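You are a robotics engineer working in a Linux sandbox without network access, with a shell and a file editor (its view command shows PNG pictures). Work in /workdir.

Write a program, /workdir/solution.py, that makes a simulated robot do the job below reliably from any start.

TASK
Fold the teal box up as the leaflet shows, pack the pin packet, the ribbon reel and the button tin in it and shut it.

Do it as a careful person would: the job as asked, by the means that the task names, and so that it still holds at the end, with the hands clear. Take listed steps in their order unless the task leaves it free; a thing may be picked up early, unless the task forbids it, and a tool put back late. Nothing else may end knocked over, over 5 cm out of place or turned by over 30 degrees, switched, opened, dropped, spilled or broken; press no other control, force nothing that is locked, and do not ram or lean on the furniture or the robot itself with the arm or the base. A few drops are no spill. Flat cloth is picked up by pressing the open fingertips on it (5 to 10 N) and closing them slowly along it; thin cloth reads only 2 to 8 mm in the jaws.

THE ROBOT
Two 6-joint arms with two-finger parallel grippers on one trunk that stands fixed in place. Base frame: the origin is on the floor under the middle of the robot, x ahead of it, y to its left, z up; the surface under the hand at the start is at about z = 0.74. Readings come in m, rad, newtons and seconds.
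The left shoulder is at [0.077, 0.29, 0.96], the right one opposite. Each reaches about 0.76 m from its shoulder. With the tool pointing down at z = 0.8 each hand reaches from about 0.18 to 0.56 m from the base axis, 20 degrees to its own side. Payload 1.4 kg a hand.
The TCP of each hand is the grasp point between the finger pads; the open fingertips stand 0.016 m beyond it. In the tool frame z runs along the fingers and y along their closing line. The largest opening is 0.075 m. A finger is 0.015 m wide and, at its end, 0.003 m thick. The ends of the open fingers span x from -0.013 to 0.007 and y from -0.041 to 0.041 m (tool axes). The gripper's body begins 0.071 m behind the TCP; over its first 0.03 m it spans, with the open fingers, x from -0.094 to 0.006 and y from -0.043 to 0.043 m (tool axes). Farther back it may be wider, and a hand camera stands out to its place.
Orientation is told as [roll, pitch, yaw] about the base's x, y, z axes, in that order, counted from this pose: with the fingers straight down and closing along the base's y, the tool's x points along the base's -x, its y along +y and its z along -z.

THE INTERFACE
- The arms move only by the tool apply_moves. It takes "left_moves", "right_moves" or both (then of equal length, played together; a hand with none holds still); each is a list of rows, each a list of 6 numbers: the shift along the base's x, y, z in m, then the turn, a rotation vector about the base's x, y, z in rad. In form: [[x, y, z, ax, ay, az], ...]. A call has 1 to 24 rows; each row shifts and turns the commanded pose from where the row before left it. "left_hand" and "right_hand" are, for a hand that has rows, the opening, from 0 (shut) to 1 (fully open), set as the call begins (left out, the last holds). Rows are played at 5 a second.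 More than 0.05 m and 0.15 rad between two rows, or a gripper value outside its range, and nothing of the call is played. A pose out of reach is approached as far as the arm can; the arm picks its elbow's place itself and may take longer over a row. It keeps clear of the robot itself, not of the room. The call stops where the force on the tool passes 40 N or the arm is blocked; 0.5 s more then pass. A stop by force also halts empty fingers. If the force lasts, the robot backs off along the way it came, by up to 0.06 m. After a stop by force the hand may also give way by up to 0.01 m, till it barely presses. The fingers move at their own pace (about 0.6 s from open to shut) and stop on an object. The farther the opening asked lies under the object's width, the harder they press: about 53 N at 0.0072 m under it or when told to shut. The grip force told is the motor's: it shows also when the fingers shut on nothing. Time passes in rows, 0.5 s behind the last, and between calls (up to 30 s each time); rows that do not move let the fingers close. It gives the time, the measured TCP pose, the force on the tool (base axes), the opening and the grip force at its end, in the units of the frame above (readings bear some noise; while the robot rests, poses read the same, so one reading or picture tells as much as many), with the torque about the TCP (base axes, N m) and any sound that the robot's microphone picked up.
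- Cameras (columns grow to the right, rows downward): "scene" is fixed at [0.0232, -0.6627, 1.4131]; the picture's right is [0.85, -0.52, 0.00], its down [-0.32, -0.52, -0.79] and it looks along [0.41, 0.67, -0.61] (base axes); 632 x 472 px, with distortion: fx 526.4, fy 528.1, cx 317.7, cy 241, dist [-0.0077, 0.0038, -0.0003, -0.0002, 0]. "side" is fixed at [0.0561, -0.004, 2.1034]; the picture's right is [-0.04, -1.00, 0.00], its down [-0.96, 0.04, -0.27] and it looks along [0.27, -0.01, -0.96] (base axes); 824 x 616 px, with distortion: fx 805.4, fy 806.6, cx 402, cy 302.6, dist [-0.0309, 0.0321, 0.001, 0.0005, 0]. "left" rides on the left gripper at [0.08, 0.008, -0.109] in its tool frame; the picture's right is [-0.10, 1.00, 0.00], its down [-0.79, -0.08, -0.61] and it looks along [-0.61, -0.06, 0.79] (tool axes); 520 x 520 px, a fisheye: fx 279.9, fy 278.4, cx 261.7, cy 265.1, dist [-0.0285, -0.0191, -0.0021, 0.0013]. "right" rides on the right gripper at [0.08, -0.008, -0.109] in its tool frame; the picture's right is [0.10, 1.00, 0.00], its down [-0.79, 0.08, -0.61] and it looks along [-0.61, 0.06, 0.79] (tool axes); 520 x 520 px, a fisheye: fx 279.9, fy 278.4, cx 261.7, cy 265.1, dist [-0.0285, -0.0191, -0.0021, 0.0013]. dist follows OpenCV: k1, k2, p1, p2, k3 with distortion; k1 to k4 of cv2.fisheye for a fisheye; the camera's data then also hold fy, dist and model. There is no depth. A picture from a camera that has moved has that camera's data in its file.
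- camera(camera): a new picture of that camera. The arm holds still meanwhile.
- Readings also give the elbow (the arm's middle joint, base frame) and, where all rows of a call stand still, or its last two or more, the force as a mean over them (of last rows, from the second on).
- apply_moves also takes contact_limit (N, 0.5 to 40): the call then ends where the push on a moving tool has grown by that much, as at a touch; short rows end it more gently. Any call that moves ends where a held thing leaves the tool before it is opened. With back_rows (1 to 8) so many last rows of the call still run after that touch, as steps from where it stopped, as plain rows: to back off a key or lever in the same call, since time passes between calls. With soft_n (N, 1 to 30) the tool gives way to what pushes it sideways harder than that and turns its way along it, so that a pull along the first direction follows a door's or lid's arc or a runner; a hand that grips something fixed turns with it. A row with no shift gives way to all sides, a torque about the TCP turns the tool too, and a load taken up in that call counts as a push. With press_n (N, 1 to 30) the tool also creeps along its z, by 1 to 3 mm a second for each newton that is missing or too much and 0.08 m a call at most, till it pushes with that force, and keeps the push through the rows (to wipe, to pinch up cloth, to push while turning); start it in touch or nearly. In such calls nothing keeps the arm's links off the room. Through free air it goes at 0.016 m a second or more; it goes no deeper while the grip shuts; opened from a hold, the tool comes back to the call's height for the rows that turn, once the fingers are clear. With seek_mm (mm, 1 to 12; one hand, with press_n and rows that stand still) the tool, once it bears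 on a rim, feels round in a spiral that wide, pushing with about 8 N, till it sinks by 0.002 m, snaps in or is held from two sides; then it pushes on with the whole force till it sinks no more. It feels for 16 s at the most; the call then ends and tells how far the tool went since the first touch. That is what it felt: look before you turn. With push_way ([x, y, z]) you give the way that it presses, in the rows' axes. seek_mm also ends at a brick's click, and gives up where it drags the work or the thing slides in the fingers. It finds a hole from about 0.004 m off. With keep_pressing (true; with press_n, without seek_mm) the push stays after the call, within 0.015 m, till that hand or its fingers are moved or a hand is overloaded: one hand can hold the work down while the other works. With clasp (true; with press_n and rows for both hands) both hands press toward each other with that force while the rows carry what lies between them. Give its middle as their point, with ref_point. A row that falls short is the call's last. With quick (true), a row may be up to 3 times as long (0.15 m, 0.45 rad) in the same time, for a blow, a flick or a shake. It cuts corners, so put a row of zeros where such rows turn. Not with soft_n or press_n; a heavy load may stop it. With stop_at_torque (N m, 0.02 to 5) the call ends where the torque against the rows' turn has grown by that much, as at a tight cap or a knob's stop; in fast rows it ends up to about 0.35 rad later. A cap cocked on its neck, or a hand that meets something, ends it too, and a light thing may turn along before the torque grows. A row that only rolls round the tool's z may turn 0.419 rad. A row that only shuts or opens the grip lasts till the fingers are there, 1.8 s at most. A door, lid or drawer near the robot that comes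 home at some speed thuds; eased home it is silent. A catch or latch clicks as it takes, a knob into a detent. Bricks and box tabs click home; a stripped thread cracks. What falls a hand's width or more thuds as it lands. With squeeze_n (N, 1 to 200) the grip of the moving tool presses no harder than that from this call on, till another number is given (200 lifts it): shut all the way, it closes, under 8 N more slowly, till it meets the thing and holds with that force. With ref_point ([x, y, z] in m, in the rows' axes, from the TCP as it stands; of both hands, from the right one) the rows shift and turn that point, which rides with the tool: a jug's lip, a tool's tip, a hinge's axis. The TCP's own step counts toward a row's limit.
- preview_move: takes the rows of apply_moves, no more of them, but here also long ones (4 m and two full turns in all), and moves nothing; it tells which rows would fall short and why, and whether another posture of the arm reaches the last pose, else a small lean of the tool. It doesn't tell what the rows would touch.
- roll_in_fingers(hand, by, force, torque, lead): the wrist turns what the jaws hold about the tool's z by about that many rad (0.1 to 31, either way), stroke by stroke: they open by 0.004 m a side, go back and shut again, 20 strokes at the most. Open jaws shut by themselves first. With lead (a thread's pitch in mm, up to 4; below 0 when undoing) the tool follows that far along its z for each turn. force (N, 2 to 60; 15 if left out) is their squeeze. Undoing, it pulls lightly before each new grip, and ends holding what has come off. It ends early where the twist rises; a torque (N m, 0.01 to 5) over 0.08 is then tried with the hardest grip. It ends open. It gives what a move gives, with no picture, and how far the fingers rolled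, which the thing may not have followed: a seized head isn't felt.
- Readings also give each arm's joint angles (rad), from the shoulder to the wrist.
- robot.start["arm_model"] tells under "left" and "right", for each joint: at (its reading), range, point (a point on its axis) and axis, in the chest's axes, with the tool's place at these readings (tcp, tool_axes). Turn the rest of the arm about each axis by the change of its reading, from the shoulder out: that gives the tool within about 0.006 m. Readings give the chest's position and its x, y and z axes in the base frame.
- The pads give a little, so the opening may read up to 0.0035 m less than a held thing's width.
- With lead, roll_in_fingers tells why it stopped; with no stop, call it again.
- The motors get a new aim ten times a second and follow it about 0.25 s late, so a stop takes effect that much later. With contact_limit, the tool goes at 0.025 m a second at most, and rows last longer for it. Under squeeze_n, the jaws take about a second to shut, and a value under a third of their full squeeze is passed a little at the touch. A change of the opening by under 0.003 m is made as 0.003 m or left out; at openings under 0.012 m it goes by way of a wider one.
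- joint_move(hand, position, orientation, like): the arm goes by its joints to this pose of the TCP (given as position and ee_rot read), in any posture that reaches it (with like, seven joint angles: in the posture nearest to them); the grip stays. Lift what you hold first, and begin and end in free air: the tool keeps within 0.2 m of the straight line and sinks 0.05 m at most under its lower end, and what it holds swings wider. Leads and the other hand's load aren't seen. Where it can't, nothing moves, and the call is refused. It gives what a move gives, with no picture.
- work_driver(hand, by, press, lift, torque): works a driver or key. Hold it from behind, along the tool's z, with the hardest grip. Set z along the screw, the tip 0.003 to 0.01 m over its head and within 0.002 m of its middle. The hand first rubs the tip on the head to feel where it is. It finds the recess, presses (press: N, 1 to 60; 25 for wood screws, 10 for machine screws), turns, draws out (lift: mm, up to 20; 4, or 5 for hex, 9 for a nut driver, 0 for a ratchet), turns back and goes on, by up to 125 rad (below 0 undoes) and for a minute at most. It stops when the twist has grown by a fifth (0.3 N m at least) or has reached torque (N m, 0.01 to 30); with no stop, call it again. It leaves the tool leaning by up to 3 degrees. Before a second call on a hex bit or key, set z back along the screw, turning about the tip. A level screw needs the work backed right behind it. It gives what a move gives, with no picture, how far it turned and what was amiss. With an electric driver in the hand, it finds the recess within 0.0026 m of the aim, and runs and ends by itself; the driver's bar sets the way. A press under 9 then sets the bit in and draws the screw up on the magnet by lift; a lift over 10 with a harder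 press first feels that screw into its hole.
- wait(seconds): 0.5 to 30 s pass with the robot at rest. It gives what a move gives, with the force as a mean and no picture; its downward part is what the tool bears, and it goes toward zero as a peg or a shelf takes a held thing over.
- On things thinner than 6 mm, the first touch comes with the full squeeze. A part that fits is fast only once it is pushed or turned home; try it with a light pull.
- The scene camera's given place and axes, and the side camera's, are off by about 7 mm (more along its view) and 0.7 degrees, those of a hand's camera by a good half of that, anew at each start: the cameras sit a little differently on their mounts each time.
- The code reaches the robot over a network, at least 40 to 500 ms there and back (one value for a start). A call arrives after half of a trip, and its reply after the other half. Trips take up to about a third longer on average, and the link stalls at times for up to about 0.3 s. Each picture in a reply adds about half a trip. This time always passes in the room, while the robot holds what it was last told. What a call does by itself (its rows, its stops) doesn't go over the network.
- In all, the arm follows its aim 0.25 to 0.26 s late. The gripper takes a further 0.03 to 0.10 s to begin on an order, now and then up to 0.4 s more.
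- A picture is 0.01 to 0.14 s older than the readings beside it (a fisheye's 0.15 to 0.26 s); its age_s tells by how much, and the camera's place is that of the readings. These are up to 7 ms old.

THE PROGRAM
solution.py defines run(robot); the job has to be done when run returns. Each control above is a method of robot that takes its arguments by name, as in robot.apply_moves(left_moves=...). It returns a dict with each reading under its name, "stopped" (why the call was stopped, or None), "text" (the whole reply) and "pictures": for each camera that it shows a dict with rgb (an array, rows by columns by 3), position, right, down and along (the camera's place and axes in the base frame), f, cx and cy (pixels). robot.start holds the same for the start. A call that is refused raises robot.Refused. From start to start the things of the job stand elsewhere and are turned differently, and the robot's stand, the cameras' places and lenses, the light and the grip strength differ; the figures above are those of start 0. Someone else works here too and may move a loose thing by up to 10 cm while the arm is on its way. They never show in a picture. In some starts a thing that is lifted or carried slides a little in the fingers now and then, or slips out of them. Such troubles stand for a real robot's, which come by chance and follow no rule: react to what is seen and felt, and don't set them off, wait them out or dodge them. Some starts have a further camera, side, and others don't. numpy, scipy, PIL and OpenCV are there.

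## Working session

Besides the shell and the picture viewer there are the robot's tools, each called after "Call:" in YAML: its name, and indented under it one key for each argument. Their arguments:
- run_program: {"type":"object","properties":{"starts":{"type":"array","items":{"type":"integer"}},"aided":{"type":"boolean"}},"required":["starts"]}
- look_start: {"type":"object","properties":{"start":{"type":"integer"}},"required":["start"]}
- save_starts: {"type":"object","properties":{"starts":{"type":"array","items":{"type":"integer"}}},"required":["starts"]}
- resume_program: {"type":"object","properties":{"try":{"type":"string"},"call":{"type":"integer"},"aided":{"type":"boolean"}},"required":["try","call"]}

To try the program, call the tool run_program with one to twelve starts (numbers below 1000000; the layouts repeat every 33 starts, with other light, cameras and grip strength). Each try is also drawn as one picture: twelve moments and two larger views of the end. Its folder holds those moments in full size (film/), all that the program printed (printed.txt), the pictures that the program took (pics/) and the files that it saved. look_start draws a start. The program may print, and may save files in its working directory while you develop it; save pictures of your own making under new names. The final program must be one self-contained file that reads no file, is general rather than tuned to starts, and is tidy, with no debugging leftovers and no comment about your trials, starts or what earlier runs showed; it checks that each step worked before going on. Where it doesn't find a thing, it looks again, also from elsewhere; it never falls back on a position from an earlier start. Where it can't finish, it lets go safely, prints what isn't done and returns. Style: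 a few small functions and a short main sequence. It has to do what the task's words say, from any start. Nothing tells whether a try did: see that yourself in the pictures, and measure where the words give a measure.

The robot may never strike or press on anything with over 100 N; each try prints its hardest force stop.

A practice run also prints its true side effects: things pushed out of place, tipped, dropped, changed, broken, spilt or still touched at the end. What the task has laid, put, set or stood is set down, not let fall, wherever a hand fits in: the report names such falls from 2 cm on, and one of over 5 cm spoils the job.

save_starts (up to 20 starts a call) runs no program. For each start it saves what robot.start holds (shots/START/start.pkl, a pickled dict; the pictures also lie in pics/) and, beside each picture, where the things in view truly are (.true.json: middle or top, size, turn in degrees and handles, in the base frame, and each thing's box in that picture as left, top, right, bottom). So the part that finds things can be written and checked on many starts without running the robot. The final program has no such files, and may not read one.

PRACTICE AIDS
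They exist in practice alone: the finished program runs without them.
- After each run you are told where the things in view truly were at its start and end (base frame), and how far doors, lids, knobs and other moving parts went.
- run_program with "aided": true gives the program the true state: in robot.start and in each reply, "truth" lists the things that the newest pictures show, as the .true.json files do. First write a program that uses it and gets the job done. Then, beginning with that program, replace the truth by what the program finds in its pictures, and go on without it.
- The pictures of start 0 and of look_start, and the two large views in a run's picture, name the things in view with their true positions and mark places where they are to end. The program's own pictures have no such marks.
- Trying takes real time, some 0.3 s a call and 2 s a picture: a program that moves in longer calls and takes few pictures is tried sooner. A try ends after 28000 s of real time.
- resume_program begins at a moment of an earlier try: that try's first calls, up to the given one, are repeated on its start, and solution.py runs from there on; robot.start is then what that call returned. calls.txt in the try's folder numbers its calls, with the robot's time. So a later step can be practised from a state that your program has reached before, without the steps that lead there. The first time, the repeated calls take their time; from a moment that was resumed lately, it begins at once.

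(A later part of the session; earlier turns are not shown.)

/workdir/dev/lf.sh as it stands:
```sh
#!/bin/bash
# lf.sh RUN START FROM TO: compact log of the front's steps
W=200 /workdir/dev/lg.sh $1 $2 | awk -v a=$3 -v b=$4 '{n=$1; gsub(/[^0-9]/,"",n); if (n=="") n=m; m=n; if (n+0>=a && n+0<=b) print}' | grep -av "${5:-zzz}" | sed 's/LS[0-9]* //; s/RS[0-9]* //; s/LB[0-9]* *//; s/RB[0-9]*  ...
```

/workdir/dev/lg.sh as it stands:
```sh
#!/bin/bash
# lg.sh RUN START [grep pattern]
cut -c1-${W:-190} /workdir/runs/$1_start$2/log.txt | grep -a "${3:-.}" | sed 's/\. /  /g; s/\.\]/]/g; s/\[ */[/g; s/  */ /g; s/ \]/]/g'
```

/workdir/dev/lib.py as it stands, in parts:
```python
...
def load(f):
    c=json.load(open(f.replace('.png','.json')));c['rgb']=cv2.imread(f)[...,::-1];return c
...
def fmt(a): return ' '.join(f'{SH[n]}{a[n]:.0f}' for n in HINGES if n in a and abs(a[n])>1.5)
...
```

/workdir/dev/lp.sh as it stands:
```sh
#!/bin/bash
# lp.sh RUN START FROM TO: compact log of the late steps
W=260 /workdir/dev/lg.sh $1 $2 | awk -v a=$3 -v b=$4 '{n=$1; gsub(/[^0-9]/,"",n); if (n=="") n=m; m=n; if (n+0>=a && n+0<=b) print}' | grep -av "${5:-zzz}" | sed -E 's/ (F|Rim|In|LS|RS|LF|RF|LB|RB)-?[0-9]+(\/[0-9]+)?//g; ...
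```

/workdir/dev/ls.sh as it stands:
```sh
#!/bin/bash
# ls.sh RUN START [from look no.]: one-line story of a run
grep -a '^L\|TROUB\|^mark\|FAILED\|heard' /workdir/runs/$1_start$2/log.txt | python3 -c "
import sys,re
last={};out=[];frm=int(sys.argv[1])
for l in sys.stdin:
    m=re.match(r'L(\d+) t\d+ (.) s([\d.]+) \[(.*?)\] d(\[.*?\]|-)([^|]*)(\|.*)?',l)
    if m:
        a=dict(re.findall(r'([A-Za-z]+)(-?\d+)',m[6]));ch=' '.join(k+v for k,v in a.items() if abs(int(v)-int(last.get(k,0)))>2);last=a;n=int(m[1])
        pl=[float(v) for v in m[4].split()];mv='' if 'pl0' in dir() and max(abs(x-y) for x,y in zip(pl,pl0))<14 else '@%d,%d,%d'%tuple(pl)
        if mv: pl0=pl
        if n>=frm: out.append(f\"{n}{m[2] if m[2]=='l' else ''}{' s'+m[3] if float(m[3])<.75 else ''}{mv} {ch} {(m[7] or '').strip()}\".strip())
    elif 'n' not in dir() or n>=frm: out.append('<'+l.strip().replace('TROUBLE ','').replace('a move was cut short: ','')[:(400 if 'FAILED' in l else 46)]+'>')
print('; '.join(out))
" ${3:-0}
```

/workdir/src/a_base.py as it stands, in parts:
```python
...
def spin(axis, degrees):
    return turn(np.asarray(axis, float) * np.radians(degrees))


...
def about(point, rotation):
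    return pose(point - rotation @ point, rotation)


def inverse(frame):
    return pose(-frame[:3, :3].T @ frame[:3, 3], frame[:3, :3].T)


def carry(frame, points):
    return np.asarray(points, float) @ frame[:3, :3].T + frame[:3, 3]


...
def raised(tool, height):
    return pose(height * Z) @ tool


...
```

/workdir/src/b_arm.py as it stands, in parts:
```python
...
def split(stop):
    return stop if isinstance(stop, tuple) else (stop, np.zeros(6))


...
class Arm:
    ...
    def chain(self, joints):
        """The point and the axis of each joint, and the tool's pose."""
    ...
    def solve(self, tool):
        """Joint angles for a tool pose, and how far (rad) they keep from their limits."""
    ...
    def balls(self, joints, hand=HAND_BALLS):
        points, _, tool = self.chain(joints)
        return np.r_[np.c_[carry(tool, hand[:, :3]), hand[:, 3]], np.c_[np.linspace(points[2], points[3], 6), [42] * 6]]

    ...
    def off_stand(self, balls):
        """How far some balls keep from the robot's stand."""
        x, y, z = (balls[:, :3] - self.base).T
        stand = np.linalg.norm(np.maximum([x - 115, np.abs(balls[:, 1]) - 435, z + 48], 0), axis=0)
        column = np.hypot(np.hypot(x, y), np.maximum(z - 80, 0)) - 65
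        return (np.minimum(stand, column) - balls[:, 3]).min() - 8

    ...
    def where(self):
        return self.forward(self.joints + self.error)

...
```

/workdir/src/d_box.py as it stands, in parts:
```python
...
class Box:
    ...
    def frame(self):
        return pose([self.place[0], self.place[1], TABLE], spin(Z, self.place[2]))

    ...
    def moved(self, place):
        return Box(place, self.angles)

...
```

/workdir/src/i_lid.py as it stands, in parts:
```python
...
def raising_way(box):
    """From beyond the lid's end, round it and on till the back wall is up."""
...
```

```bash
cd /workdir; grep -a mm/N runs/086_start19/log.txt; dev/lp.sh 086 19 632 999 "let_go" | sed 's/ trial r//; s/\[40. -17. 17.\]//'
```

```text
mm/N [-1.1  4.7  1. ]
mm/N [1.9 1.1 2.5]
L632 t1165 r s0.87 [406 -172 -181] d[6.2 6.4 0.2] B91 Lid19 Fl60 |
mm/N [-1.1 4.7 1]
mm/N [1.9 1.1 2.5]
 m633 [0 34 171] [0 -1 -2] g64 f[1 1 0]  B91 Lid18 Fl60
 m634 [1 32 167] [1 -1 2] g57 f[0 0 0]  B91 Lid16 Fl62
 m635 [0 31 163] [0 -2 5] g49 f[-0 -1 2]  B91 Lid18 Fl80
 m636 [-0 30 162] [-0 -5 8] g41 f[-1 -1 3]  B90 Lid19 Fl94
 m637 [-0 32 158] [-0 -4 5] g36 f[-1 -1 4]  B90 Lid20 Fl110
 m638 [0 31 159] [0 -5 5] g36 f[1 0 3]  B90 Lid20 Fl110
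--  B91 Lid15 Fl63
 m643 [3 34 163] [3 -1 -9] g64 f[0 1 1]  B91 Lid19 Fl63
 m644 [-0 34 167] [-0 1 2] g57 f[0 0 -1]  B91 Lid16 Fl63
 m645 [-0 32 162] [-0 -1 3] g49 f[-1 -1 1]  B91 Lid18 Fl84
 m646 [-0 32 158] [-0 -3 4] g42 f[-1 -0 3]  B90 Lid19 Fl105
 m647 [-1 34 156] [-1 -2 3] g36 f[-1 -1 6]  B88 Lid21 Fl116
 m648 [-0 32 157] [-0 -4 3] g36 f[-0 -1 3]  B88 Lid21 Fl116
--  B90 Lid15 Fl65
 m653 [5 35 163] [5 -1 -7] g64 f[0 1 0]  B91 Lid19 Fl65
 m654 [-1 35 167] [-1 0 4] g57 f[-1 -0 -1]  B91 Lid15 Fl65
 m655 [-2 32 162] [-2 -3 6] g50 f[-1 -0 1]  B90 Lid18 Fl80
 m656 [-2 31 160] [-2 -5 7] g43 f[0 -1 2]  B90 Lid20 Fl95
 m657 [-2 32 160] [-2 -6 9] g38 f[0 -1 2]  B89 Lid21 Fl103
 m658 [-2 31 160] [-2 -6 9] g38 f[0 0 2]  B89 Lid21 Fl103
--  B91 Lid16 Fl65
 m663 [5 32 166] [5 -3 -6] g64 f[0 0 1]  B91 Lid20 Fl65
 m664 [-1 33 165] [-1 -1 1] g57 f[-1 1 -1]  B91 Lid16 Fl65
 m665 [-1 31 163] [-1 -3 4] g49 f[-1 -0 1]  B90 Lid19 Fl81
 m666 [-2 28 161] [-2 -7 7] g41 f[-2 -1 3]  B90 Lid20 Fl93
 m667 [-2 29 159] [-2 -7 5] g37 f[-2 -1 4]  B90 Lid20 Fl108
 m668 [-2 29 158] [-2 -7 5] g37 f[-2 -1 3]  B90 Lid20 Fl108
--  B90 Lid16 Fl65
mark first: call 672 t1214
```

```bash
cd /workdir; cat dev/pj.py | head -20; ls runs/084_start124/pics | tail -22 | tr '\n' ' '; dev/lp.sh 084 124 440 560 "let_go\|^\[" | cut -c1-125 | head -60
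```

```text
import sys,glob,json
from PIL import Image
run,s=sys.argv[1:3];d=glob.glob(f'/workdir/runs/{run}_start{s}')[0]
fs=[glob.glob(f'{d}/pics/{n}_*.png')[0] if n.isdigit() else glob.glob(f'{d}/film/{n[1:]}_*.png')[0] for n in sys.argv[3:]]
ims=[Image.open(f).convert('RGB') for f in fs];ims=[i.resize((int(i.size[0]*440/i.size[1]),440)) for i in ims]
o=Image.new('RGB',(sum(i.size[0] for i in ims),440));x=0
for i in ims: o.paste(i,(x,0));x+=i.size[0]
o.save('/workdir/view/o.png')
629_left.json 629_left.png 636_left.json 636_left.png 641_left.json 641_left.png 646_right.json 646_right.png 650_right.json 650_right.png 675_right.json 675_right.png 680_right.json 680_right.png 683_right.json 683_right.png 686_right.json 686_right.png 688_right.json 688_right.png 692_right.json 692_right.png  m443 pick_up r [-317 -114 32] [4 0 -6] g64 f[-1 0 0] [397 -178 -179] B45
 m447 pick_up r [-324 -116 17] [-3 -2 6] g64 f[3 1 2] [397 -178 -179]
 m448 pick_up r [-324 -116 17] [-3 -1 6] g41 f[3 1 2] [397 -178 -179]
 m449 put_in r [-321 -114 60] [1 1 -5] g41 f[1 0 -1] [397 -178 -179]
L456 t986 r s0.10 [394 -175 -179] d[-2.8 1.6 1] B47 Lid2 Fl63 | B47/37
L463 t996 r s0.86 [394 -173 -179] d[-2.7 3.7 0.6] B37 Fl63 |
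L468 t1005 r s0.30 [394 -173 -179] d[-2.7 4.7 0.6] B37 Fl63 |
L469 t1005 r s0.29 [394 -173 -179] d[-2.7 4.7 0.6] B37 Fl63 |
 m476 set_down r [-322 -112 15] [-1 2 6] g41 f[2 1 4] [397 -177 -179]
 m477 set_down r [-324 -113 14] [-3 2 5] g49 f[3 1 3] [397 -177 -179]
 m478 set_down r [-329 -113 95] [-6 0 5] g49 f[0 -0 -0] [397 -177 -179]
 m479 set_down r [-319 -109 142] [-3 1 3] g75 f[-1 0 -1] [397 -177 -179]
L480 t1028 r s0.00 [394 -173 -179] d[-2.7 3.7 -0.4] B37 Fl63 |
 TROUBLE the box is not where the hand can fill it
 m486 pick_up r [-310 -110 96] [-0 0 -1] g75 f[-0 -1 -1] [397 -177 -179] B36
 TROUBLE a pose is out of the right hand's reach
 m489 pick_up r [-322 -120 43] [-1 -1 5] g64 f[-1 -1 1] [397 -177 -179]
 m491 pick_up r [-324 -120 17] [-4 -0 6] g64 f[3 1 3] [397 -177 -179]
 m492 pick_up r [-326 -121 17] [-6 -2 6] g41 f[4 1 1] [397 -177 -179]
 m493 put_in r [-321 -118 64] [-0 1 -7] g41 f[1 -0 -1] [397 -177 -179]
L498 t1061 r s0.72 [393 -180 -179] d[-3.8 -3.2 -0.4] B35 Fl63 
 m503 set_down r [39 23 6] [3 -2 0] g41 f[0 2 8] [397 -176 -179] B8
 m504 set_down r [39 22 7] [3 -2 1] g49 f[-0 0 -0] [391 -176 -179] B8
 m505 set_down r [28 22 87] [-11 -1 5] g49 f[0 -0 -1] [391 -176 -179] B14
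 m506 set_down r [32 21 137] [-7 -1 5] g75 f[-0 -0 -1] [391 -176 -179] B14
L507 t1077 r s0.84 [388 -173 -179] d[-3.4 3.3 0.2] B35 Fl63 | B35/14
 m517 pick_up r [28 32 31] [1 1 -1] g56 f[-0 -0 0] [391 -176 -179] B14 Lid2
 m519 pick_up r [27 30 7] [0 -1 -0] g56 f[-0 -0 0] [391 -176 -179] B14 Lid2
 m520 pick_up r [27 30 6] [-0 -1 -0] g41 f[0 0 3] [391 -176 -179] B14 Lid2
 m521 put_in r [24 30 60] [-3 -1 -0] g41 f[1 -0 -1] [391 -176 -179] B14 Lid2
L527 t1116 r s0.78 [388 -173 -179] d[-2.7 2.7 0.2] B15 Fl63 
 m529 set_down r [35 9 7] [-1 -1 3] g41 f[1 1 5] [391 -176 -179] B14 Lid2
 m530 set_down r [36 9 4] [-0 -1 -0] g49 f[1 -1 6] [391 -176 -179] B14 Lid2
 m531 set_down r [33 8 79] [-3 -1 -0] g49 f[-1 -0 -0] [391 -176 -179] B14
 m532 set_down r [35 9 128] [-1 0 -1] g75 f[0 0 -0] [391 -176 -179] B14
L533 t1129 r s0.85 [388 -173 -179] d[-2.7 2.7 0.2] B15 Fl63 
 m540 pick_up l [-309 -185 37] [2 1 -0] g72 f[0 1 -0] [391 -176 -179] B14 Lid2 Fl65
 m541 pick_up l [-309 -185 13] [1 1 1] g72 f[4 -1 1] [391 -176 -179] B14 Lid2 Fl65
 m542 pick_up l [-310 -184 13] [0 2 1] g49 f[2 -1 2] [391 -176 -179] B14 Lid2 Fl65
 m543 put_in l [-306 -186 50] [4 -0 -18] g49 f[-0 0 -1] [391 -176 -179] B14 Lid2 Fl65
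L549 t1163 l s0.84 [388 -175 -179] d[-2.6 1.2 0.2] B15 Fl63 
 m553 set_down l [-30 34 4] [2 -1 -2] g49 f[-1 -1 7] [392 -177 -179] B14 Lid2
 m554 set_down l [-30 34 3] [2 -1 -3] g57 f[-0 -0 4] [395 -176 -179] B14 Lid2
 m555 set_down l [-33 36 79] [-3 2 1] g57 f[-0 0 0] [395 -176 -179] B14
 m556 set_down l [-33 34 128] [-2 -0 -1] g75 f[1 0 -1] [395 -176 -179] B14
L557 t1175 l s0.88 [389 -176 -179] d[-6.2 0.5 -0.2] B15 Fl63 
```

```bash
cd /workdir; python3 dev/pj.py 084 124 646 650; dev/lg.sh 084 124 "^ *m59[02]\|^L593" | cut -c1-220; dev/ls.sh 084 124 380 | cut -c1-300; dev/ls.sh 079 25 430 | cut -c1-600
```

```text
 m590 raise_lid r tip[23 255 85] off[0 0 -1] g75 f[-0 0 1] [398 -169 -179] F89 Rim82 In96 Lid2 Fl65 LS89 LF90 LB90 RS89 RF90 RW94
 m592 raise_lid r tip[5 29 178] off[5 -3 -3] g75 f[1 0 0] [398 -169 -179] F89 Rim82 In96 Lid64 Fl65 LS89 LF90 RS88 RF90 RB86 RW94
L593 t1237 r s0.88 [398 -167 -179] d[-0.5 1.7 -0.2] F89 Rim80 In99 B56 Lid63 Fl65 LS89 LF93 LB91 LW91 RS90 RF89 RB74 RW96 | RB74/86
387 RW95; 390; 401 Fl29 | Fl29/33; 409 Fl64; 411; 420 B19 Lid3 LW92; 423; 429 B47; <mark fold_lid: call 429 t929>; <a pose is out of the right hand's reach>; 456 s0.10  | B47/37; 463 B37 | F94/89; 468 s0.30  | F94/89; 469 s0.29  | F94/89; 480 s0.00  | F94/89; <the box is not where the hand can fill 
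431; 437 B42 | Fl54/58 F93/89; <mark fold_lid: call 437 t984>; <a pose is out of the right hand's reach>; 470 B39 | Lid4/-0 F94/89; 479 B24; 498l s0.03  | Fl54/58; 503l s0.72@307,-196,-181 RW94 | Fl54/58; 508l s0.73  | Fl54/58; 514l  | Fl54/58; 524; 530@399,-164,-180; 550l; <stopped in row 1 (left hand): the force on the>; <the ribbon reel has moved>; <mark pack: call 569 t1245>; 573l; 579; 583 B91 Lid13 Fl59; 612 B88 Lid91 Fl75 | Lid91/95 Fl75/84; <mark shut: call 612 t1332>
```

View /workdir/view/o.png

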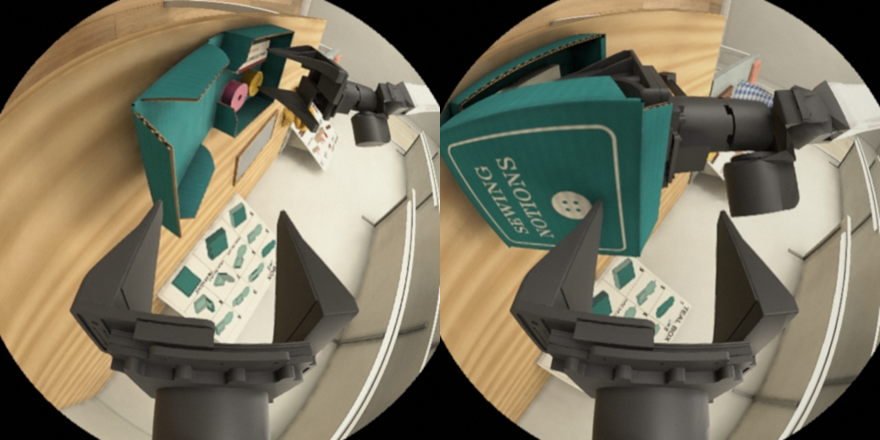

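```bash
cd /workdir; dev/lp.sh 084 126 450 586 "let_go" | sed -E 's/\[40[0-9] -17[0-9] 1[78][0-9]\]//; s/ (B4[0-9]|Lid[0-9]|Fl6[0-9])//g' | grep -av "^L" | cut -c1-120; ls runs/084_start126/pics | grep png | tail -22 | tr '\n' ' '
```

```text
 m452 pick_up l [-95 -371 9] [2 -0 -1] g64 f[0 -0 2] 
 m453 pick_up l [-96 -373 9] [2 -2 -1] g41 f[0 -2 4] 
 m454 put_in l [-100 -372 67] [-3 -1 3] g41 f[-1 -0 -2] 
 m463 set_down l [37 7 6] [1 -3 1] g41 f[1 -1 6] 
 m464 set_down l [35 8 6] [-1 -2 1] g49 f[0 -0 5] [399 -172 180]
 m465 set_down l [30 10 82] [-4 2 1] g49 f[-0 -1 -1] [399 -172 180]
 m466 set_down l [31 10 125] [-4 2 -6] g75 f[0 1 -0] [399 -172 180]
 m471 pick_up l [-146 -326 37] [2 1 -0] g72 f[-0 -0 0] [399 -172 180]
 m475 pick_up l [-148 -327 11] [-1 0 -0] g72 f[-0 0 1] [399 -172 180]
 m476 pick_up l [-148 -327 11] [-1 1 -0] g49 f[0 -0 3] [399 -172 180]
 m477 put_in l [-150 -327 67] [-3 1 2] g49 f[-0 0 -1] [399 -172 180]
 m485 set_down l [-30 42 7] [2 -0 2] g49 f[1 -2 5] [399 -172 180]
 m486 set_down l [-30 42 7] [2 -0 1] g57 f[1 -0 5] [399 -172 179]
 m487 set_down l [-30 42 82] [-0 -0 1] g57 f[-0 -1 -1] 
 m488 set_down l [-24 36 132] [1 -0 0] g75 f[-0 1 -1] 
 m493 pick_up l [-182 -260 35] [1 1 -1] g71 f[1 -0 1] 
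 m495 pick_up l [-184 -260 11] [-0 1 1] g71 f[0 0 0] 
 m496 pick_up l [-184 -260 10] [-0 1 -0] g48 f[2 -1 2] 
 m497 put_in l [-182 -262 60] [1 -0 -5] g48 f[1 0 -1] 
[499] stopped in row 8 (left hand): the held thing left the tool; the commanded pose is now the measured one
 m500 set_down l [-133 -162 77] [0 -0 -0] g56 f[-1 0 1] 
 m501 set_down l [-132 -163 131] [1 -1 -21] g56 f[2 -1 -0] 
 m502 set_down l [-119 -172 191] [1 -2 -10] g75 f[0 -0 -2] 
 TROUBLE a move was cut short: stopped in row 8 (left hand): the held thing left the tool; the commanded pose is now the
 m544 pick_up r [-42 -225 37] [-1 1 2] g71 f[-1 -1 1] 
 m548 pick_up r [-41 -226 11] [-0 -1 1] g71 f[0 -1 0] 
 m549 pick_up r [-40 -225 7] [1 1 -3] g48 f[1 2 3] 
 m550 put_in r [-40 -224 53] [1 1 -11] g48 f[0 0 -1] 
 m559 set_down r [-29 -27 7] [1 -1 2] g48 f[-0 -1 9] 
 m560 set_down r [-29 -26 5] [1 -0 1] g56 f[1 0 5] 
 m561 set_down r [-31 -27 80] [-2 -1 -1] g56 f[1 0 -0] 
 m562 set_down r [-29 -26 129] [0 0 -2] g75 f[1 -1 -1] 
 m568 pick_up r [-28 -38 32] [2 0 -1] g63 f[-1 -1 1] 
 m572 pick_up r [-29 -36 6] [1 2 -1] g63 f[-0 0 1] 
 m573 pick_up r [-29 -36 4] [1 2 -2] g48 f[1 -0 2] 
 m574 put_in r [-32 -37 59] [-2 1 -1] g48 f[0 -0 -1] 
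 m581 set_down r [-27 -28 4] [3 0 -1] g48 f[-0 -0 5] 
 m582 set_down r [-25 -27 4] [5 1 -1] g56 f[1 2 9] 
 m583 set_down r [-28 -29 81] [-4 -1 2] g56 f[0 1 -1] 
 m584 set_down r [-25 -27 131] [-1 0 2] g75 f[-1 -1 -1] 
mark pack: call 585 t1414
543_left.png 546_left.png 558_left.png 563_left.png 567_left.png 569_left.png 573_left.png 578_left.png 581_left.png 589_right.png 593_right.png 595_right.png 599_right.png 612_right.png 619_right.png 623_right.png 634_right.png 642_right.png 651_left.png 655_right.png 658_right.png 682_right.png 
```

```bash
cd /workdir; python3 dev/pj.py 084 126 623 642 655; dev/lp.sh 084 126 585 630 "let_go" | cut -c1-120 | tail -22
```

```text
mark pack: call 585 t1414
L594 t1436 l s0.91 [405 -176 -182] d[4.7 -4.2 -0.8] B45 Lid6 Fl66 |
 m595 step l [10 -13 22] [7 4 -5] g75 f[-0 0 14] [380 -165 -174] B44 Fl66
L598 t1444 r s0.82 [384 -165 -175] d[4.2 -0.4 -1.1] B43 Lid8 Fl64 |
 m599 raise_lid r [23 211 167] [1 1 0] g75 f[2 -2 1] [380 -165 -174] B44 Fl66
 m600 raise_lid r [4 29 181] [4 -2 -1] g75 f[1 0 2] [380 -165 -174] B91 Lid19 Fl66
L601 t1454 r s0.89 [385 -166 -175] d[4.6 -0.7 -1.3] B90 Lid19 Fl65 |
 m602 pinch_flap r [3 33 170] [3 -2 -2] g64 f[0 1 1] [380 -165 -174] B91 Lid19 Fl66
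 m603 pinch_flap r [4 33 161] [4 -1 -3] g57 f[-1 1 1] [380 -165 -174] B91 Lid18 Fl74
 m604 pinch_flap r [4 31 155] [4 -3 -3] g49 f[-3 1 3] [380 -165 -174] B91 Lid21 Fl103
 m605 pinch_flap r [5 30 152] [5 -5 -3] g42 f[-0 -1 6] [380 -165 -174] B85 Lid28 Fl115
 m606 pinch_flap r [4 35 152] [4 -1 -2] g37 f[2 0 11] [380 -165 -174] B78 Lid36 Fl118
 m607 pinch_flap r [4 35 153] [4 -1 -1] g37 f[1 0 5] [380 -165 -174] B78 Lid35 Fl118
 m615 tuck_in r [2 -45 58] [2 -6 1] g36 f[1 0 2] [382 -165 -175] Lid82 Fl109
 m616 insist r [1 -45 54] [1 -6 -3] g40 f[-3 -1 2] [383 -165 -175] Lid85 Fl98
 m617 insist r [1 -44 54] [1 -1 -6] g44 f[-2 -1 1] [383 -165 -175] Lid88 Fl90
 m618 insist r [0 -49 58] [0 -1 -4] g51 f[-2 -1 0] [382 -162 -175] Lid88 Fl90
 m619 insist r [1 -51 62] [1 1 -1] g60 f[-2 -1 1] [382 -162 -175] Lid88 Fl90
 m620 tuck_in r [2 -52 56] [2 1 7] g60 f[0 0 25] [382 -162 -175] Lid89 Fl89
 m621 tuck_in r [2 -57 204] [2 -4 -5] g75 f[1 -0 -1] [382 -162 -175] Lid89 Fl89
L624 t1509 r s0.92 [385 -166 -176] d[3.1 -4.3 -0.5] B93 Lid91 Fl36 | Fl36/89 B93/87
mark shut: call 624 t1509
```

View /workdir/view/o.png

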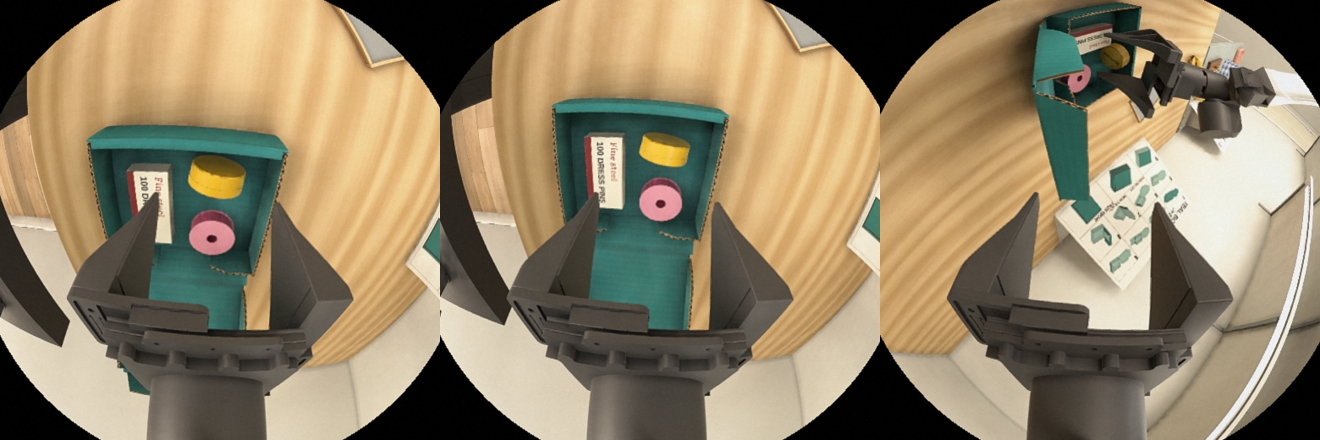

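```bash
cd /workdir; dev/lf.sh 084 108 270 345 "let_go\|level\|stroke" | cut -c1-125; for s in 114 124 129 101 115 120 99 106 111 126; do dev/ls.sh 084 $s | sed 's/.*mark fold_ears[^>]*>//; s/<mark fold_front.*//' | sed -E 's/ (LF|RF|RS|LS|RB|LB)[0-9]+(\/[0-9]+)?//g; s/ s0\.[0-9]+//g; s/[0-9]{3}[l]? *//g' | cut -c1-330; done
```

```text
 m270 close_in [-18 -131 -1] [-2 0 -3] g74 f[1 -2 24] -408 Rim5 In25 
 m271 close_in [-18 -120 0] [-2 3 -2] g55 f[2 -4 21] -408 Rim12 In41 
 m272 erect_rim [-18 -108 0] [-2 3 -3] g32 f[1 -5 23] -408 Rim23 In68 
 m273 erect_rim [-18 -108 2] [-2 -1 -3] g24 f[1 -4 23] -408 Rim56 In45 
 m274 erect_rim [-18 -107 4] [-2 -2 -3] g23 f[1 -5 22] -408 Rim63 In44 
 m275 erect_rim [-18 -104 4] [-2 -3 -5] g18 f[-5 -9 27] -408 Rim75 In47 
L279 t575 r s0.88 [400 -410 -17] d[-7.7 -2.2 -1.6] F2 Rim32 In39 | In39/32 Rim32/42
 m282 close_in [-16 -105 -1] [-0 1 -2] g75 f[1 -1 17] -408 Rim42 In32 
 m283 close_in [-16 -95 -2] [-0 3 -3] g55 f[0 -3 18] -408 Rim55 In36 
 m284 lift_front [-16 -87 9] [-0 -3 -4] g46 f[-0 -7 26] -408 F34 Rim84 In32 
L288 t592 r s0.61 [400 -410 -17] d[-8.5 -1.8 -1.6] F27 Rim31 In36 LF85 | In36/29 Rim31/49 F27/12 RS77/81
 m291 close_in [-17 -89 -2] [-1 1 -3] g75 f[1 -1 14] -408 F12 Rim49 In29 LF85 
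 m292 close_in [-17 -85 -2] [-1 -2 -4] g67 f[0 -4 19] -408 F12 Rim74 In29 LF85 
 m293 lift_front [-18 -78 8] [-2 -5 -3] g58 f[-0 -6 29] -408 F46 Rim68 In29 LF85 
L297 t616 r s0.61 [400 -410 -17] d[-8.8 -1.8 -1.6] F33 Rim9 In56 LF86 | In56/29 Rim9/50 F33/21
L299 t624 r s0.71 [401 -409 -16] d[-8.5 -0.5 -1.5] F33 Rim10 In57 LF86 | In57/29 Rim10/50 F33/21
 m300 roll_front [-1 -91 47] [-1 -1 -1] g75 f[1 -0 0] -408 F21 Rim50 In29 LF85 
 m301 roll_front [-1 -91 19] [-1 -1 1] g75 f[-0 -1 1] -408 F21 Rim50 In29 LF85 
 m302 insist [0 -77 26] [0 -5 -4] g75 f[3 -3 -1] -408 F30 Rim50 In29 LF85 
 m303 insist [-0 -67 35] [-0 -9 -1] g75 f[2 -5 0] -408 F45 Rim52 In29 LF85 
 m304 insist [2 -63 36] [2 -17 3] g75 f[3 -7 4] -408 F51 Rim52 In29 LF85 
 m305 insist [1 -48 43] [1 -9 10] g75 f[1 -5 6] -408 F71 Rim52 In29 LF87 
 m306 insist [1 -45 74] [1 4 12] g75 f[-1 -5 8] -408 F92 Rim53 In29 LF110 RF99
 m307 insist [1 -51 71] [1 3 12] g62 f[-2 -6 8] -408 F92 Rim53 In29 LF112 RF99
 m308 insist [2 -54 66] [2 4 12] g50 f[3 -8 11] -408 F92 Rim53 In29 LF113 RF99
 m309 insist [2 -59 61] [2 3 11] g37 f[3 -7 12] -408 F92 Rim53 In29 LF113 RF99
 m310 insist [2 -54 51] [2 5 10] g33 f[3 -5 15] -408 F92 Rim54 In29 LF113 RF99
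 m311 insist [2 -55 48] [2 5 13] g30 f[1 -4 17] -408 F92 Rim55 In29 LF112 RF99
 m312 insist [2 -57 47] [2 5 18] g27 f[3 -3 21] -408 F92 Rim56 In29 LF110 RF100
 m313 insist [2 -60 44] [2 5 21] g21 f[2 -2 22] -408 F91 Rim56 In38 LF108 RF99
 m314 roll_front [2 -66 41] [2 8 22] g0 f[-2 0 18] -407 F91 Rim98 In36 
 m315 roll_front [2 -73 41] [2 0 22] g0 f[-2 10 18] -408 F90 Rim98 In36 
 m316 roll_front [1 -79 42] [1 -1 23] g18 f[-3 12 17] -417 F88 Rim97 In34 Lid-2 Fl6 
 m317 roll_front [2 -80 40] [2 -2 23] g18 f[0 12 27] -418 F88 Rim98 In34 Lid-2 Fl6 
 m318 roll_front [2 -72 43] [2 1 23] g30 f[2 2 11] -424 F88 Rim97 In34 
 m319 roll_front [2 -52 45] [2 13 23] g74 f[1 3 9] -424 F88 Rim96 In33 Fl2 
 m320 roll_front [-1 -64 92] [-1 1 -3] g75 f[0 0 -0] -424 F53 Rim56 In32 
L321 t662 r s0.88 [397 -425 -16] d[-7.8 -0.8 -1.2] F56 Rim41 In47 LF86 | In47/32 Rim41/56 RF92/88
 m322 roll_front [0 -73 54] [0 -1 -1] g75 f[-1 1 -0] -424 F53 Rim56 In32 
 m323 roll_front [-1 -73 26] [-1 -0 1] g75 f[0 0 1] -424 F53 Rim56 In32 
 m324 insist [-2 -55 27] [-2 2 -2] g75 f[4 -2 1] -424 F66 Rim56 In32 
 m325 insist [-2 -48 29] [-2 2 -3] g75 f[3 -2 -0] -424 F76 Rim56 In32 
 m326 insist [-1 -41 31] [-1 2 -2] g75 f[3 -3 -1] -424 F86 Rim54 In32 
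 m327 insist [-1 -38 31] [-1 1 -2] g75 f[2 -4 -0] -424 F89 Rim53 In32 
 m328 insist [1 -50 61] [1 -1 -2] g75 f[-1 -1 0] -424 F84 Rim53 In32 
 m329 insist [1 -55 59] [1 0 -0] g62 f[-2 -1 1] -423 F86 Rim53 In32 
 m330 insist [0 -54 54] [0 4 -0] g51 f[2 -3 -0] -419 F88 Rim53 In32 
 m331 insist [-2 -56 45] [-2 3 2] g36 f[2 -3 0] -418 F87 Rim56 In33 
 m332 insist [-1 -59 42] [-1 0 2] g33 f[2 -1 3] -418 F86 Rim61 In39 
 m333 insist [-1 -58 32] [-1 2 -2] g33 f[2 -1 1] -418 F86 Rim77 In44 
 m334 insist [-1 -59 28] [-1 2 -0] g27 f[2 -1 3] -418 F87 Rim83 In52 
 m335 insist [-1 -62 26] [-1 3 3] g20 f[2 -0 4] -418 F88 Rim90 In62 
 m336 roll_front [-1 -63 25] [-1 10 6] g14 f[-2 -2 10] -418 F89 Rim82 In82 
 m337 roll_front [-1 -73 25] [-1 1 6] g13 f[-2 7 9] -420 F88 Rim82 In84 
 m338 roll_front [1 -111 17] [1 -33 -2] g17 f[-3 4 3] -459 F89 Rim77 In92 
 m339 roll_front [3 -114 6] [3 -36 -11] g19 f[1 4 10] -463 F90 Rim74 In95 
 m340 roll_front [2 -97 20] [2 -24 0] g30 f[1 -5 -1] -461 F89 Rim74 In75 
 m341 roll_front [2 -77 21] [2 -11 -1] g75 f[3 -4 -1] -461 F85 Rim56 In51 
 m342 roll_front [1 -69 92] [1 -4 -3] g75 f[1 -0 -1] -455 F64 Rim54 In50 Lid6 Fl6 RF86 
L343 t700 r s0.28 [397 -425 -16] d[-1.8 30.2 -1.2] F89 Rim80 In98 LF86 | In98/50 F89/64 Rim80/54 Fl0/6 RF92/86 Lid0/6
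; ; Rim3 In3 | In3/9; In15 | In15/20; In24; <the outer finger has missed the edge>; In36 | Rim3/8; Rim35 In42 | In42/36 Rim35/42; F18 | In41/32 Rim36/47; F31 | In42/32 Rim36/48; | In41/32 Rim36/48; @,-,-31 F91 Rim80 In98 | Rim80/75 In98/; | Rim80/75 In98/; <[] heard: click, click>; ; 
; ; Rim3 In8 | In8/16; In17 | In17/26; In24 | In24/31; <the outer finger has missed the edge>; Rim16 In21 | In21/36 Rim16/5; Rim43 In48 | In48/39 Rim43/54; F21 In45 | In45/33 Rim41/55; F32 | In46/33 Rim40/55; | In46/33 Rim40/55; <[] heard: click, click>; F89 Rim80 In98 |; 
; ; Rim3 In8 | In8/15; In24; In33; F17 Rim54 In62 | In62/37 Rim54/50 F17/0; Rim41 In48 | In48/37 Rim41/50; F21 Rim37 In42 | In42/32 Rim37/51; F30 | In43/32 Rim38/51; F42 | In43/32 Rim37/51; | In43/32 Rim38/51; F53 Rim52 In60 |; F89 Rim80 In98; ; <[] heard: click, click>; | Rim80/88 In98/91; 
; ; F3 In8 | In8/16; In16 | In16/25; In21 | In21/30; <the outer finger has missed the edge>; Rim16 | In21/35 Rim16/5; Rim39 In45 | In45/38 Rim39/49; | In45/38 Rim39/49; F22 Rim36 In41 | In41/32 Rim36/49; F33 | In42/32 Rim36/49; | In42/32 Rim36/49; <[] heard: click, click>; F88 Rim80 In98; 
; |; Rim3 In7 | In7/13; Rim7 | In8/23 Rim7/1; | In10/27 Rim9/3; <the outer finger has missed the edge>; Rim13 In16 | In16/32 Rim13/4; F-3 Rim54 In65 | In65/36 Rim54/46; F3 Rim37 In44 | In44/36 Rim37/46; F19 In41 | In41/32 Rim36/48; F35 | In43/32 Rim37/48; | In42/32 Rim36/48; F90 Rim80 In98; ; <[] heard: click, click>; | Rim80/84
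; |; Rim5 In5 | In5/16 Rim5/0; Rim9 In11 | In11/26 Rim9/0; Rim3 In26 | In26/32; Rim38 In45 | In45/39 Rim38/45; | In45/39 Rim38/45; F20 In41 | In41/33 Rim36/48; F42 | In43/33 Rim37/48; | In43/33 Rim36/48; @,-,-26 F90 Rim80 In98 |; ; <[] heard: click, click>; | Rim80/84 In98/95; 
; |; In8 | In8/16; In19 | In19/26; In32; Rim33 In40; F24 Rim29 In37 | In37/30 Rim29/49 F24/13; Rim36 In40 | In40/30 Rim36/49; F42 | In42/30 Rim36/49; | In42/30 Rim36/49; F89 Rim80 In98 |; |; <[] heard: click, click>; | Rim80/85 In98/94; 
; |; Rim6 In7 | In7/15 Rim6/1; In19 | In19/27; In31; Rim34 In42 | In42/36 Rim34/39; F30 Rim27 In32 | Rim27/50 F30/13; F23 Rim37 In41 | In41/31 Rim37/50; F36 | In41/31 Rim38/50; | In41/31 Rim38/50; @,-,-19 F53 Rim51 In59 |; F90 Rim80 In98; ; <[] heard: click, click>; @,-,-19  | Rim80/86 In98/93; 
; ; Rim7 In8 | In8/15 Rim7/1; Rim2 In23; In32; Rim37 In42 | In42/37 Rim37/43; | In43/37 Rim37/43; F18 In40 | In40/32 Rim37/48; F26 | In41/32 Rim37/48; F41 | In42/32 Rim37/49; | In42/32 Rim37/49; F89 Rim80 In98; ; <[] heard: click, click>; | Rim80/85 In98/94; 
; ; In14; In21 | In21/27; In25 | In25/31; <the outer finger has missed the edge>; Rim17 In22 | In22/37 Rim17/1; Rim41 In36 | In36/40; | In37/40; F17 Rim37 In41 | In41/34 Rim37/47; F32 | In42/34 Rim38/47; | In41/34 Rim38/47; F89 Rim80 In98 | Rim80/77; | Rim80/77; <[] heard: click, click>; | Rim80/85 In98/94; 
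```

```bash
cd /workdir/dev; cat > off.py <<'E'
from lib import *
import sys
for s in sys.argv[2:]:
    out=[];last=None
    for f in sorted(glob.glob(f'/workdir/runs/{sys.argv[1]}_start{s}/job*.pkl'),key=lambda f:int(re.findall(r'job(\d+)',f)[0])):
        d,n=pickle.load(open(f,'rb'));arm=d['arms']['left']
        if d['station'] and arm.load.any():
            v=(carry(inverse(d['box'].frame()),carry(arm.where(),TIP))-d['station'][1]).round()[:2]
            if last is None or np.abs(v-last).max()>4: out.append(f'{n}:{v[0]:.0f},{v[1]:.0f}');last=v
    print(s,' '.join(out))
E
python3 off.py 084 108 114 124 129 101 115 120 99 106 111 126; cd ..; for s in 108 114 124 129 101 115 120 99 106 111 126; do echo -n "$s: "; awk '/mark fold_ears/{a=1} /mark fold_front/{a=0} a' runs/084_start$s/log.txt | grep -a "insist" | sed -E 's/.*off\[ *([-0-9]+)\. +([-0-9]+)\. +([-0-9]+)\..*/\2,\3/' | tr '\n' ' '; echo; done
```

```text
108 72:3,2 96:2,7 145:2,2 181:4,-5 242:5,-0 321:7,6 348:19,17 377:2,2 389:40,-4 402:1,-5 406:10,-23 416:2,-15
114 69:-3,-6 164:-4,2 174:-5,-3 279:-6,21 323:-6,6 347:-5,11 358:-10,15 369:-16,18 388:-22,17 409:1,8 443:1,14 480:-4,19
124 74:-7,-8 132:-2,-9 142:7,-9 173:9,-4 230:7,-9 317:-0,1 589:9,7
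129 80:-5,-5 168:-2,-11 377:2,1 599:8,4
101 63:-5,-8 302:4,1
115 70:-1,-5 91:5,-6 141:10,-5 287:12,0 325:2,2
120 74:-2,1 136:-7,3 168:0,2 307:-1,17 350:2,2 455:-3,2 508:-5,7 611:3,3
99 68:-3,-6 277:-3,0 530:6,3
106 74:-2,-2 297:-7,10 319:-8,21 356:-0,4
111 74:-3,-6 103:0,-11 289:2,-6 330:1,0 524:6,3
126 68:-1,-2 97:5,-4 258:10,-6 316:-0,0 598:-9,18
108: -5,-4 -9,-1 -17,3 -9,10 4,12 3,12 4,12 3,11 5,10 5,13 5,18 5,21 2,-2 2,-3 2,-2 1,-2 -1,-2 0,-0 4,-0 3,2 0,2 2,-2 2,-0 3,3 1,-4 1,-5 1,-2 -0,-2 1,8 1,2 3,-2 5,13 1,9 -1,5 -1,5 -5,-1 
114: -3,-3 -12,-2 -9,3 2,3 -1,-4 -0,-5 2,-2 3,-1 3,1 3,5 3,7 3,7 
124: -4,-3 -13,-2 -11,4 1,5 -1,-3 1,-6 3,-4 4,1 2,-3 2,-3 2,-1 2,-1 
129: -7,1 -8,1 -5,-0 1,-0 -0,-6 0,-5 1,-1 2,1 1,-3 -0,-2 1,1 1,2 -2,-3 -1,-2 0,-2 0,-1 -2,-1 -1,-2 -0,0 1,1 -2,-2 -1,1 -0,3 
101: -2,-3 -12,-1 -11,4 1,4 -1,-6 -1,-8 -0,-4 1,1 -1,-0 0,4 0,-1 0,0 
115: -4,-4 -13,-3 -9,4 2,3 -1,-2 0,-5 1,-3 3,1 2,-3 1,0 1,1 2,2 
120: -7,-2 -5,-3 -1,-2 1,-2 -0,0 0,0 1,-1 2,2 1,1 1,3 1,2 1,0 
99: -6,-0 -5,-0 -2,-1 1,-0 -0,-4 1,-2 2,-1 2,1 1,-1 0,3 1,-0 1,1 
106: -3,-3 -8,-1 -6,2 1,2 -2,-5 -2,-5 -1,-5 1,0 0,-3 -1,-2 0,0 0,3 1,-3 3,-5 2,-2 -0,-1 -2,2 -1,-1 2,-1 3,-1 -3,-4 -1,-2 1,-1 
111: -7,-1 -7,1 -4,1 1,1 -0,-5 0,-4 1,-3 1,0 1,-1 0,2 -0,-1 0,2 
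126: -3,-3 -13,-3 -7,4 1,5 -0,-7 1,-6 1,-2 2,0 0,-0 0,3 1,4 1,-2 
```

```bash
cd /workdir/dev; cat > rr.py <<'E'
from lib import *
d,n=pickle.load(open('/workdir/runs/084_start114/job483.pkl','rb'));arm=d['arms']['right'];box=d['box'];print(box.place,fmt(box.angles),d['tray'])
def show(box):
    way=raising_way(box);st=[raised(way[0],45)]+way
    return [round(arm.solve(split(s)[0])[1],2) for s in st],np.degrees(arm.solve(split(st[int(np.argmin([arm.solve(split(s)[0])[1] for s in st]))])[0])[0]).round()
base=arm.base
for a in (0,-5,-10,-15):
    p=PACKING[0];pl=np.r_[carry(about(base,spin(Z,a)),np.r_[p[:2],0])[:2],p[2]+a]
    print(a,pl.round(),*show(box.moved(pl)))
for pl in ((404,-191,-198),(404,-191,-190),(404,-191,-180),(420,-200,-198),(380,-191,-198),(400,-165,-195),(400,-165,-165),(440,-165,-180),(360,-165,-180),(400,-205,-180),(400,-125,-180)):
    print(pl,*show(box.moved(pl)))
E
python3 rr.py; dev=1; cd ..; dev/ls.sh 084 114 300 | cut -c1-260;  dev/lp.sh 084 114 483 490 | cut -c1-150
```

```text
[ 401.1 -193.8 -197.8] F89 Rim81 In99 B20 Lid3 Fl61 LS91 LF91 LB90 LW91 RS89 RF90 RB86 RW97 [[252.  -8.]
 [328. -10.]
 [402. -26.]]
0 [ 400. -165. -180.] [np.float64(0.29), np.float64(0.43), np.float64(0.55), np.float64(0.67), np.float64(0.76), np.float64(0.82), np.float64(0.47)] [-42.  37.  91.  71. -55. -40.]
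-5 [ 410. -195. -185.] [np.float64(0.29), np.float64(0.43), np.float64(0.55), np.float64(0.67), np.float64(0.76), np.float64(0.82), np.float64(0.47)] [-47.  37.  91.  71. -55. -40.]
-10 [ 418. -226. -190.] [np.float64(0.29), np.float64(0.43), np.float64(0.55), np.float64(0.67), np.float64(0.76), np.float64(0.82), np.float64(0.47)] [-52.  37.  91.  71. -55. -40.]
-15 [ 423. -258. -195.] [np.float64(0.29), np.float64(0.43), np.float64(0.55), np.float64(0.67), np.float64(0.76), np.float64(0.82), np.float64(0.47)] [-57.  37.  91.  71. -55. -40.]
(404, -191, -198) [np.float64(0.56), np.float64(0.56), np.float64(0.54), np.float64(0.7), np.float64(0.75), np.float64(0.74), np.float64(0.57)] [-47.  27. 129.  24. -57. -17.]
(404, -191, -190) [np.float64(0.41), np.float64(0.57), np.float64(0.55), np.float64(0.68), np.float64(0.78), np.float64(0.86), np.float64(0.51)] [-51.  29. 104.  64. -55. -38.]
(404, -191, -180) [np.float64(0.18), np.float64(0.31), np.float64(0.56), np.float64(0.65), np.float64(0.75), np.float64(0.79), np.float64(0.44)] [-45.  42.  83.  78. -54. -44.]
(420, -200, -198) [np.float64(0.56), np.float64(0.56), np.float64(0.54), np.float64(0.7), np.float64(0.82), np.float64(0.81), np.float64(0.59)] [-46.  30. 124.  24. -57. -15.]
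(380, -191, -198) [np.float64(0.49), np.float64(0.58), np.float64(0.55), np.float64(0.69), np.float64(0.68), np.float64(0.66), np.float64(0.49)] [-60.  18. 120.  60. -55. -39.]
(400, -165, -195) [np.float64(0.56), np.float64(0.56), np.float64(0.54), np.float64(0.7), np.float64(0.74), np.float64(0.74), np.float64(0.56)] [-42.  26. 130.  21. -57. -14.]
(400, -165, -165) [np.float64(-0.16), np.float64(-0.03), np.float64(0.26), np.float64(0.37), np.float64(0.53), np.float64(0.72), np.float64(0.42)] [-34.  60.  50.  97. -52. -50.]
(440, -165, -180) [np.float64(0.31), np.float64(0.45), np.float64(0.55), np.float64(0.68), np.float64(0.77), np.float64(0.83), np.float64(0.47)] [-39.  42.  82.  70. -56. -34.]
(360, -165, -180) [np.float64(0.26), np.float64(0.4), np.float64(0.57), np.float64(0.67), np.float64(0.75), np.float64(0.82), np.float64(0.46)] [-47.  33.  99.  73. -53. -47.]
(400, -205, -180) [np.float64(0.12), np.float64(0.25), np.float64(0.53), np.float64(0.59), np.float64(0.72), np.float64(0.78), np.float64(0.43)] [-46.  44.  79.  81. -53. -47.]
(400, -125, -180) [np.float64(0.47), np.float64(0.56), np.float64(0.54), np.float64(0.68), np.float64(0.79), np.float64(0.88), np.float64(0.53)] [-38.  30. 102.  61. -56. -32.]
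301; 308@418,-220,-189; 318l; 323; 336; 347 LW9; 358 LW19; 369 LW32; 377 LW65; 388 LW95; 398l@400,-206,-199; <stopped in row 10 (left hand): the arm was blo>; 403l; 409; 420 RW22 | RW22/26; 431 RW48; 443 RW97; 449; 460 Fl27; 469 Fl63; 471 s0.71; 480@404,-191,-
L483 t1006 r s0.90 [401 -194 -198] d[2.1 0.2 0.2] B20 Lid3 Fl61 
 m484 raise_lid r [23 246 102] [0 -0 -0] g75 f[-2 1 1] [399 -194 162] B22 Fl63
[485] right hand out of reach, approached as far as the arm can: row 3 (row 3: the arm would meet the robot's body; short by 0.005 m an
 m485 raise_lid r [13 225 86] [0 0 0] g75 f[-0 1 -0] [399 -194 162] Fl63
 TROUBLE a move was cut short: out of reach
 m486 let_go r [12 226 86] [-1 1 -0] g75 f[1 -0 1] [399 -194 162] Fl63
 m487 let_go r [20 242 98] [-3 -2 -2] g75 f[-0 -1 -0] [399 -194 162] B22 Fl63
 m488 let_go r [20 241 142] [-3 -3 -3] g75 f[1 -0 -1] [399 -194 162] B22 Fl63
L489 t1012 r s0.94 [401 -194 -198] d[2.5 0.2 0.1] B22 Fl62 
 m490 raise_lid r [24 239 96] [2 -7 -6] g75 f[-1 -1 0] [399 -194 162] Fl63
```

```bash
cd /workdir/dev; grep -a "^\[485\]\|^\[491\]" ../runs/084_start114/log.txt | cut -c1-220; cat > rr.py <<'E'
from lib import *
d,n=pickle.load(open('/workdir/runs/084_start114/job483.pkl','rb'));arm=d['arms']['right'];box=d['box']
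def show(box):
    way=raising_way(box);st=[raised(way[0],45)]+way
    return [int(arm.off_stand(arm.balls(arm.solve(split(s)[0])[0]))) for s in st]
base=arm.base
for a in (0,-5,-10,-15):
    p=PACKING[0];pl=np.r_[carry(about(base,spin(Z,a)),np.r_[p[:2],0])[:2],p[2]+a]
    print(a,pl.round(),show(box.moved(pl)))
for pl in ((401,-194,-198),(404,-191,-190),(404,-191,-180),(420,-200,-198),(380,-191,-190),(360,-165,-180)):
    print(pl,show(box.moved(pl)))
t=raising_way(box.moved((401,-194,-198)))[1];q=arm.solve(t)[0];print(t.round(2),np.degrees(q).round(),arm.chain(q)[0].round(),arm.balls(q).round())
E
python3 rr.py
```

```text
[485] right hand out of reach, approached as far as the arm can: row 3 (row 3: the arm would meet the robot's body; short by 0.005 m and 0.0 rad)
[491] right hand out of reach, approached as far as the arm can: row 2 (row 2: the arm would meet the robot's body; short by 0.005 m and 0.0 rad)
0 [ 400. -165. -180.] [57, 52, 61, 71, 79, 74, 78]
-5 [ 410. -195. -185.] [54, 50, 51, 63, 79, 74, 78]
-10 [ 418. -226. -190.] [56, 51, 45, 54, 76, 74, 78]
-15 [ 423. -258. -195.] [61, 57, 42, 44, 71, 74, 77]
(401, -194, -198) [-4, -21, -17, 17, 49, 53, 41]
(404, -191, -190) [21, 14, 19, 41, 65, 65, 64]
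(404, -191, -180) [75, 71, 70, 75, 82, 76, 82]
(420, -200, -198) [0, -14, 1, 32, 63, 61, 54]
(380, -191, -190) [15, 6, -4, 20, 48, 56, 47]
(360, -165, -180) [29, 23, 21, 34, 53, 60, 46]
[[  -0.8    0.2    0.6  327.7]
 [   0.6    0.6    0.6 -398.5]
 [  -0.2    0.8   -0.6  820.3]
 [   0.     0.     0.     1. ]] [-48.  28. 128.  25. -57. -18.] [[  60. -300.  960.]
 [  74. -315.  960.]
 [ 156. -405. 1194.]
 [ 260. -521.  996.]
 [ 260. -520.  922.]
 [ 260. -520.  922.]] [[ 287. -475.  837.   27.]
 [ 294. -454.  867.   27.]
 [ 301. -432.  898.   27.]
 [ 327. -506.  849.   27.]
 [ 334. -485.  880.   27.]
 [ 341. -463.  910.   27.]
 [ 285. -496.  899.   40.]
 [ 257. -522.  924.   42.]
 [ 228. -445.  876.   22.]
 [ 194. -418.  865.   28.]
 [ 322. -436.  848.   30.]
 [ 326. -410.  829.   15.]
 [ 156. -405. 1194.   42.]
 [ 177. -428. 1155.   42.]
 [ 198. -451. 1115.   42.]
 [ 219. -474. 1075.   42.]
 [ 240. -497. 1035.   42.]
 [ 260. -521.  996.   42.]]
```

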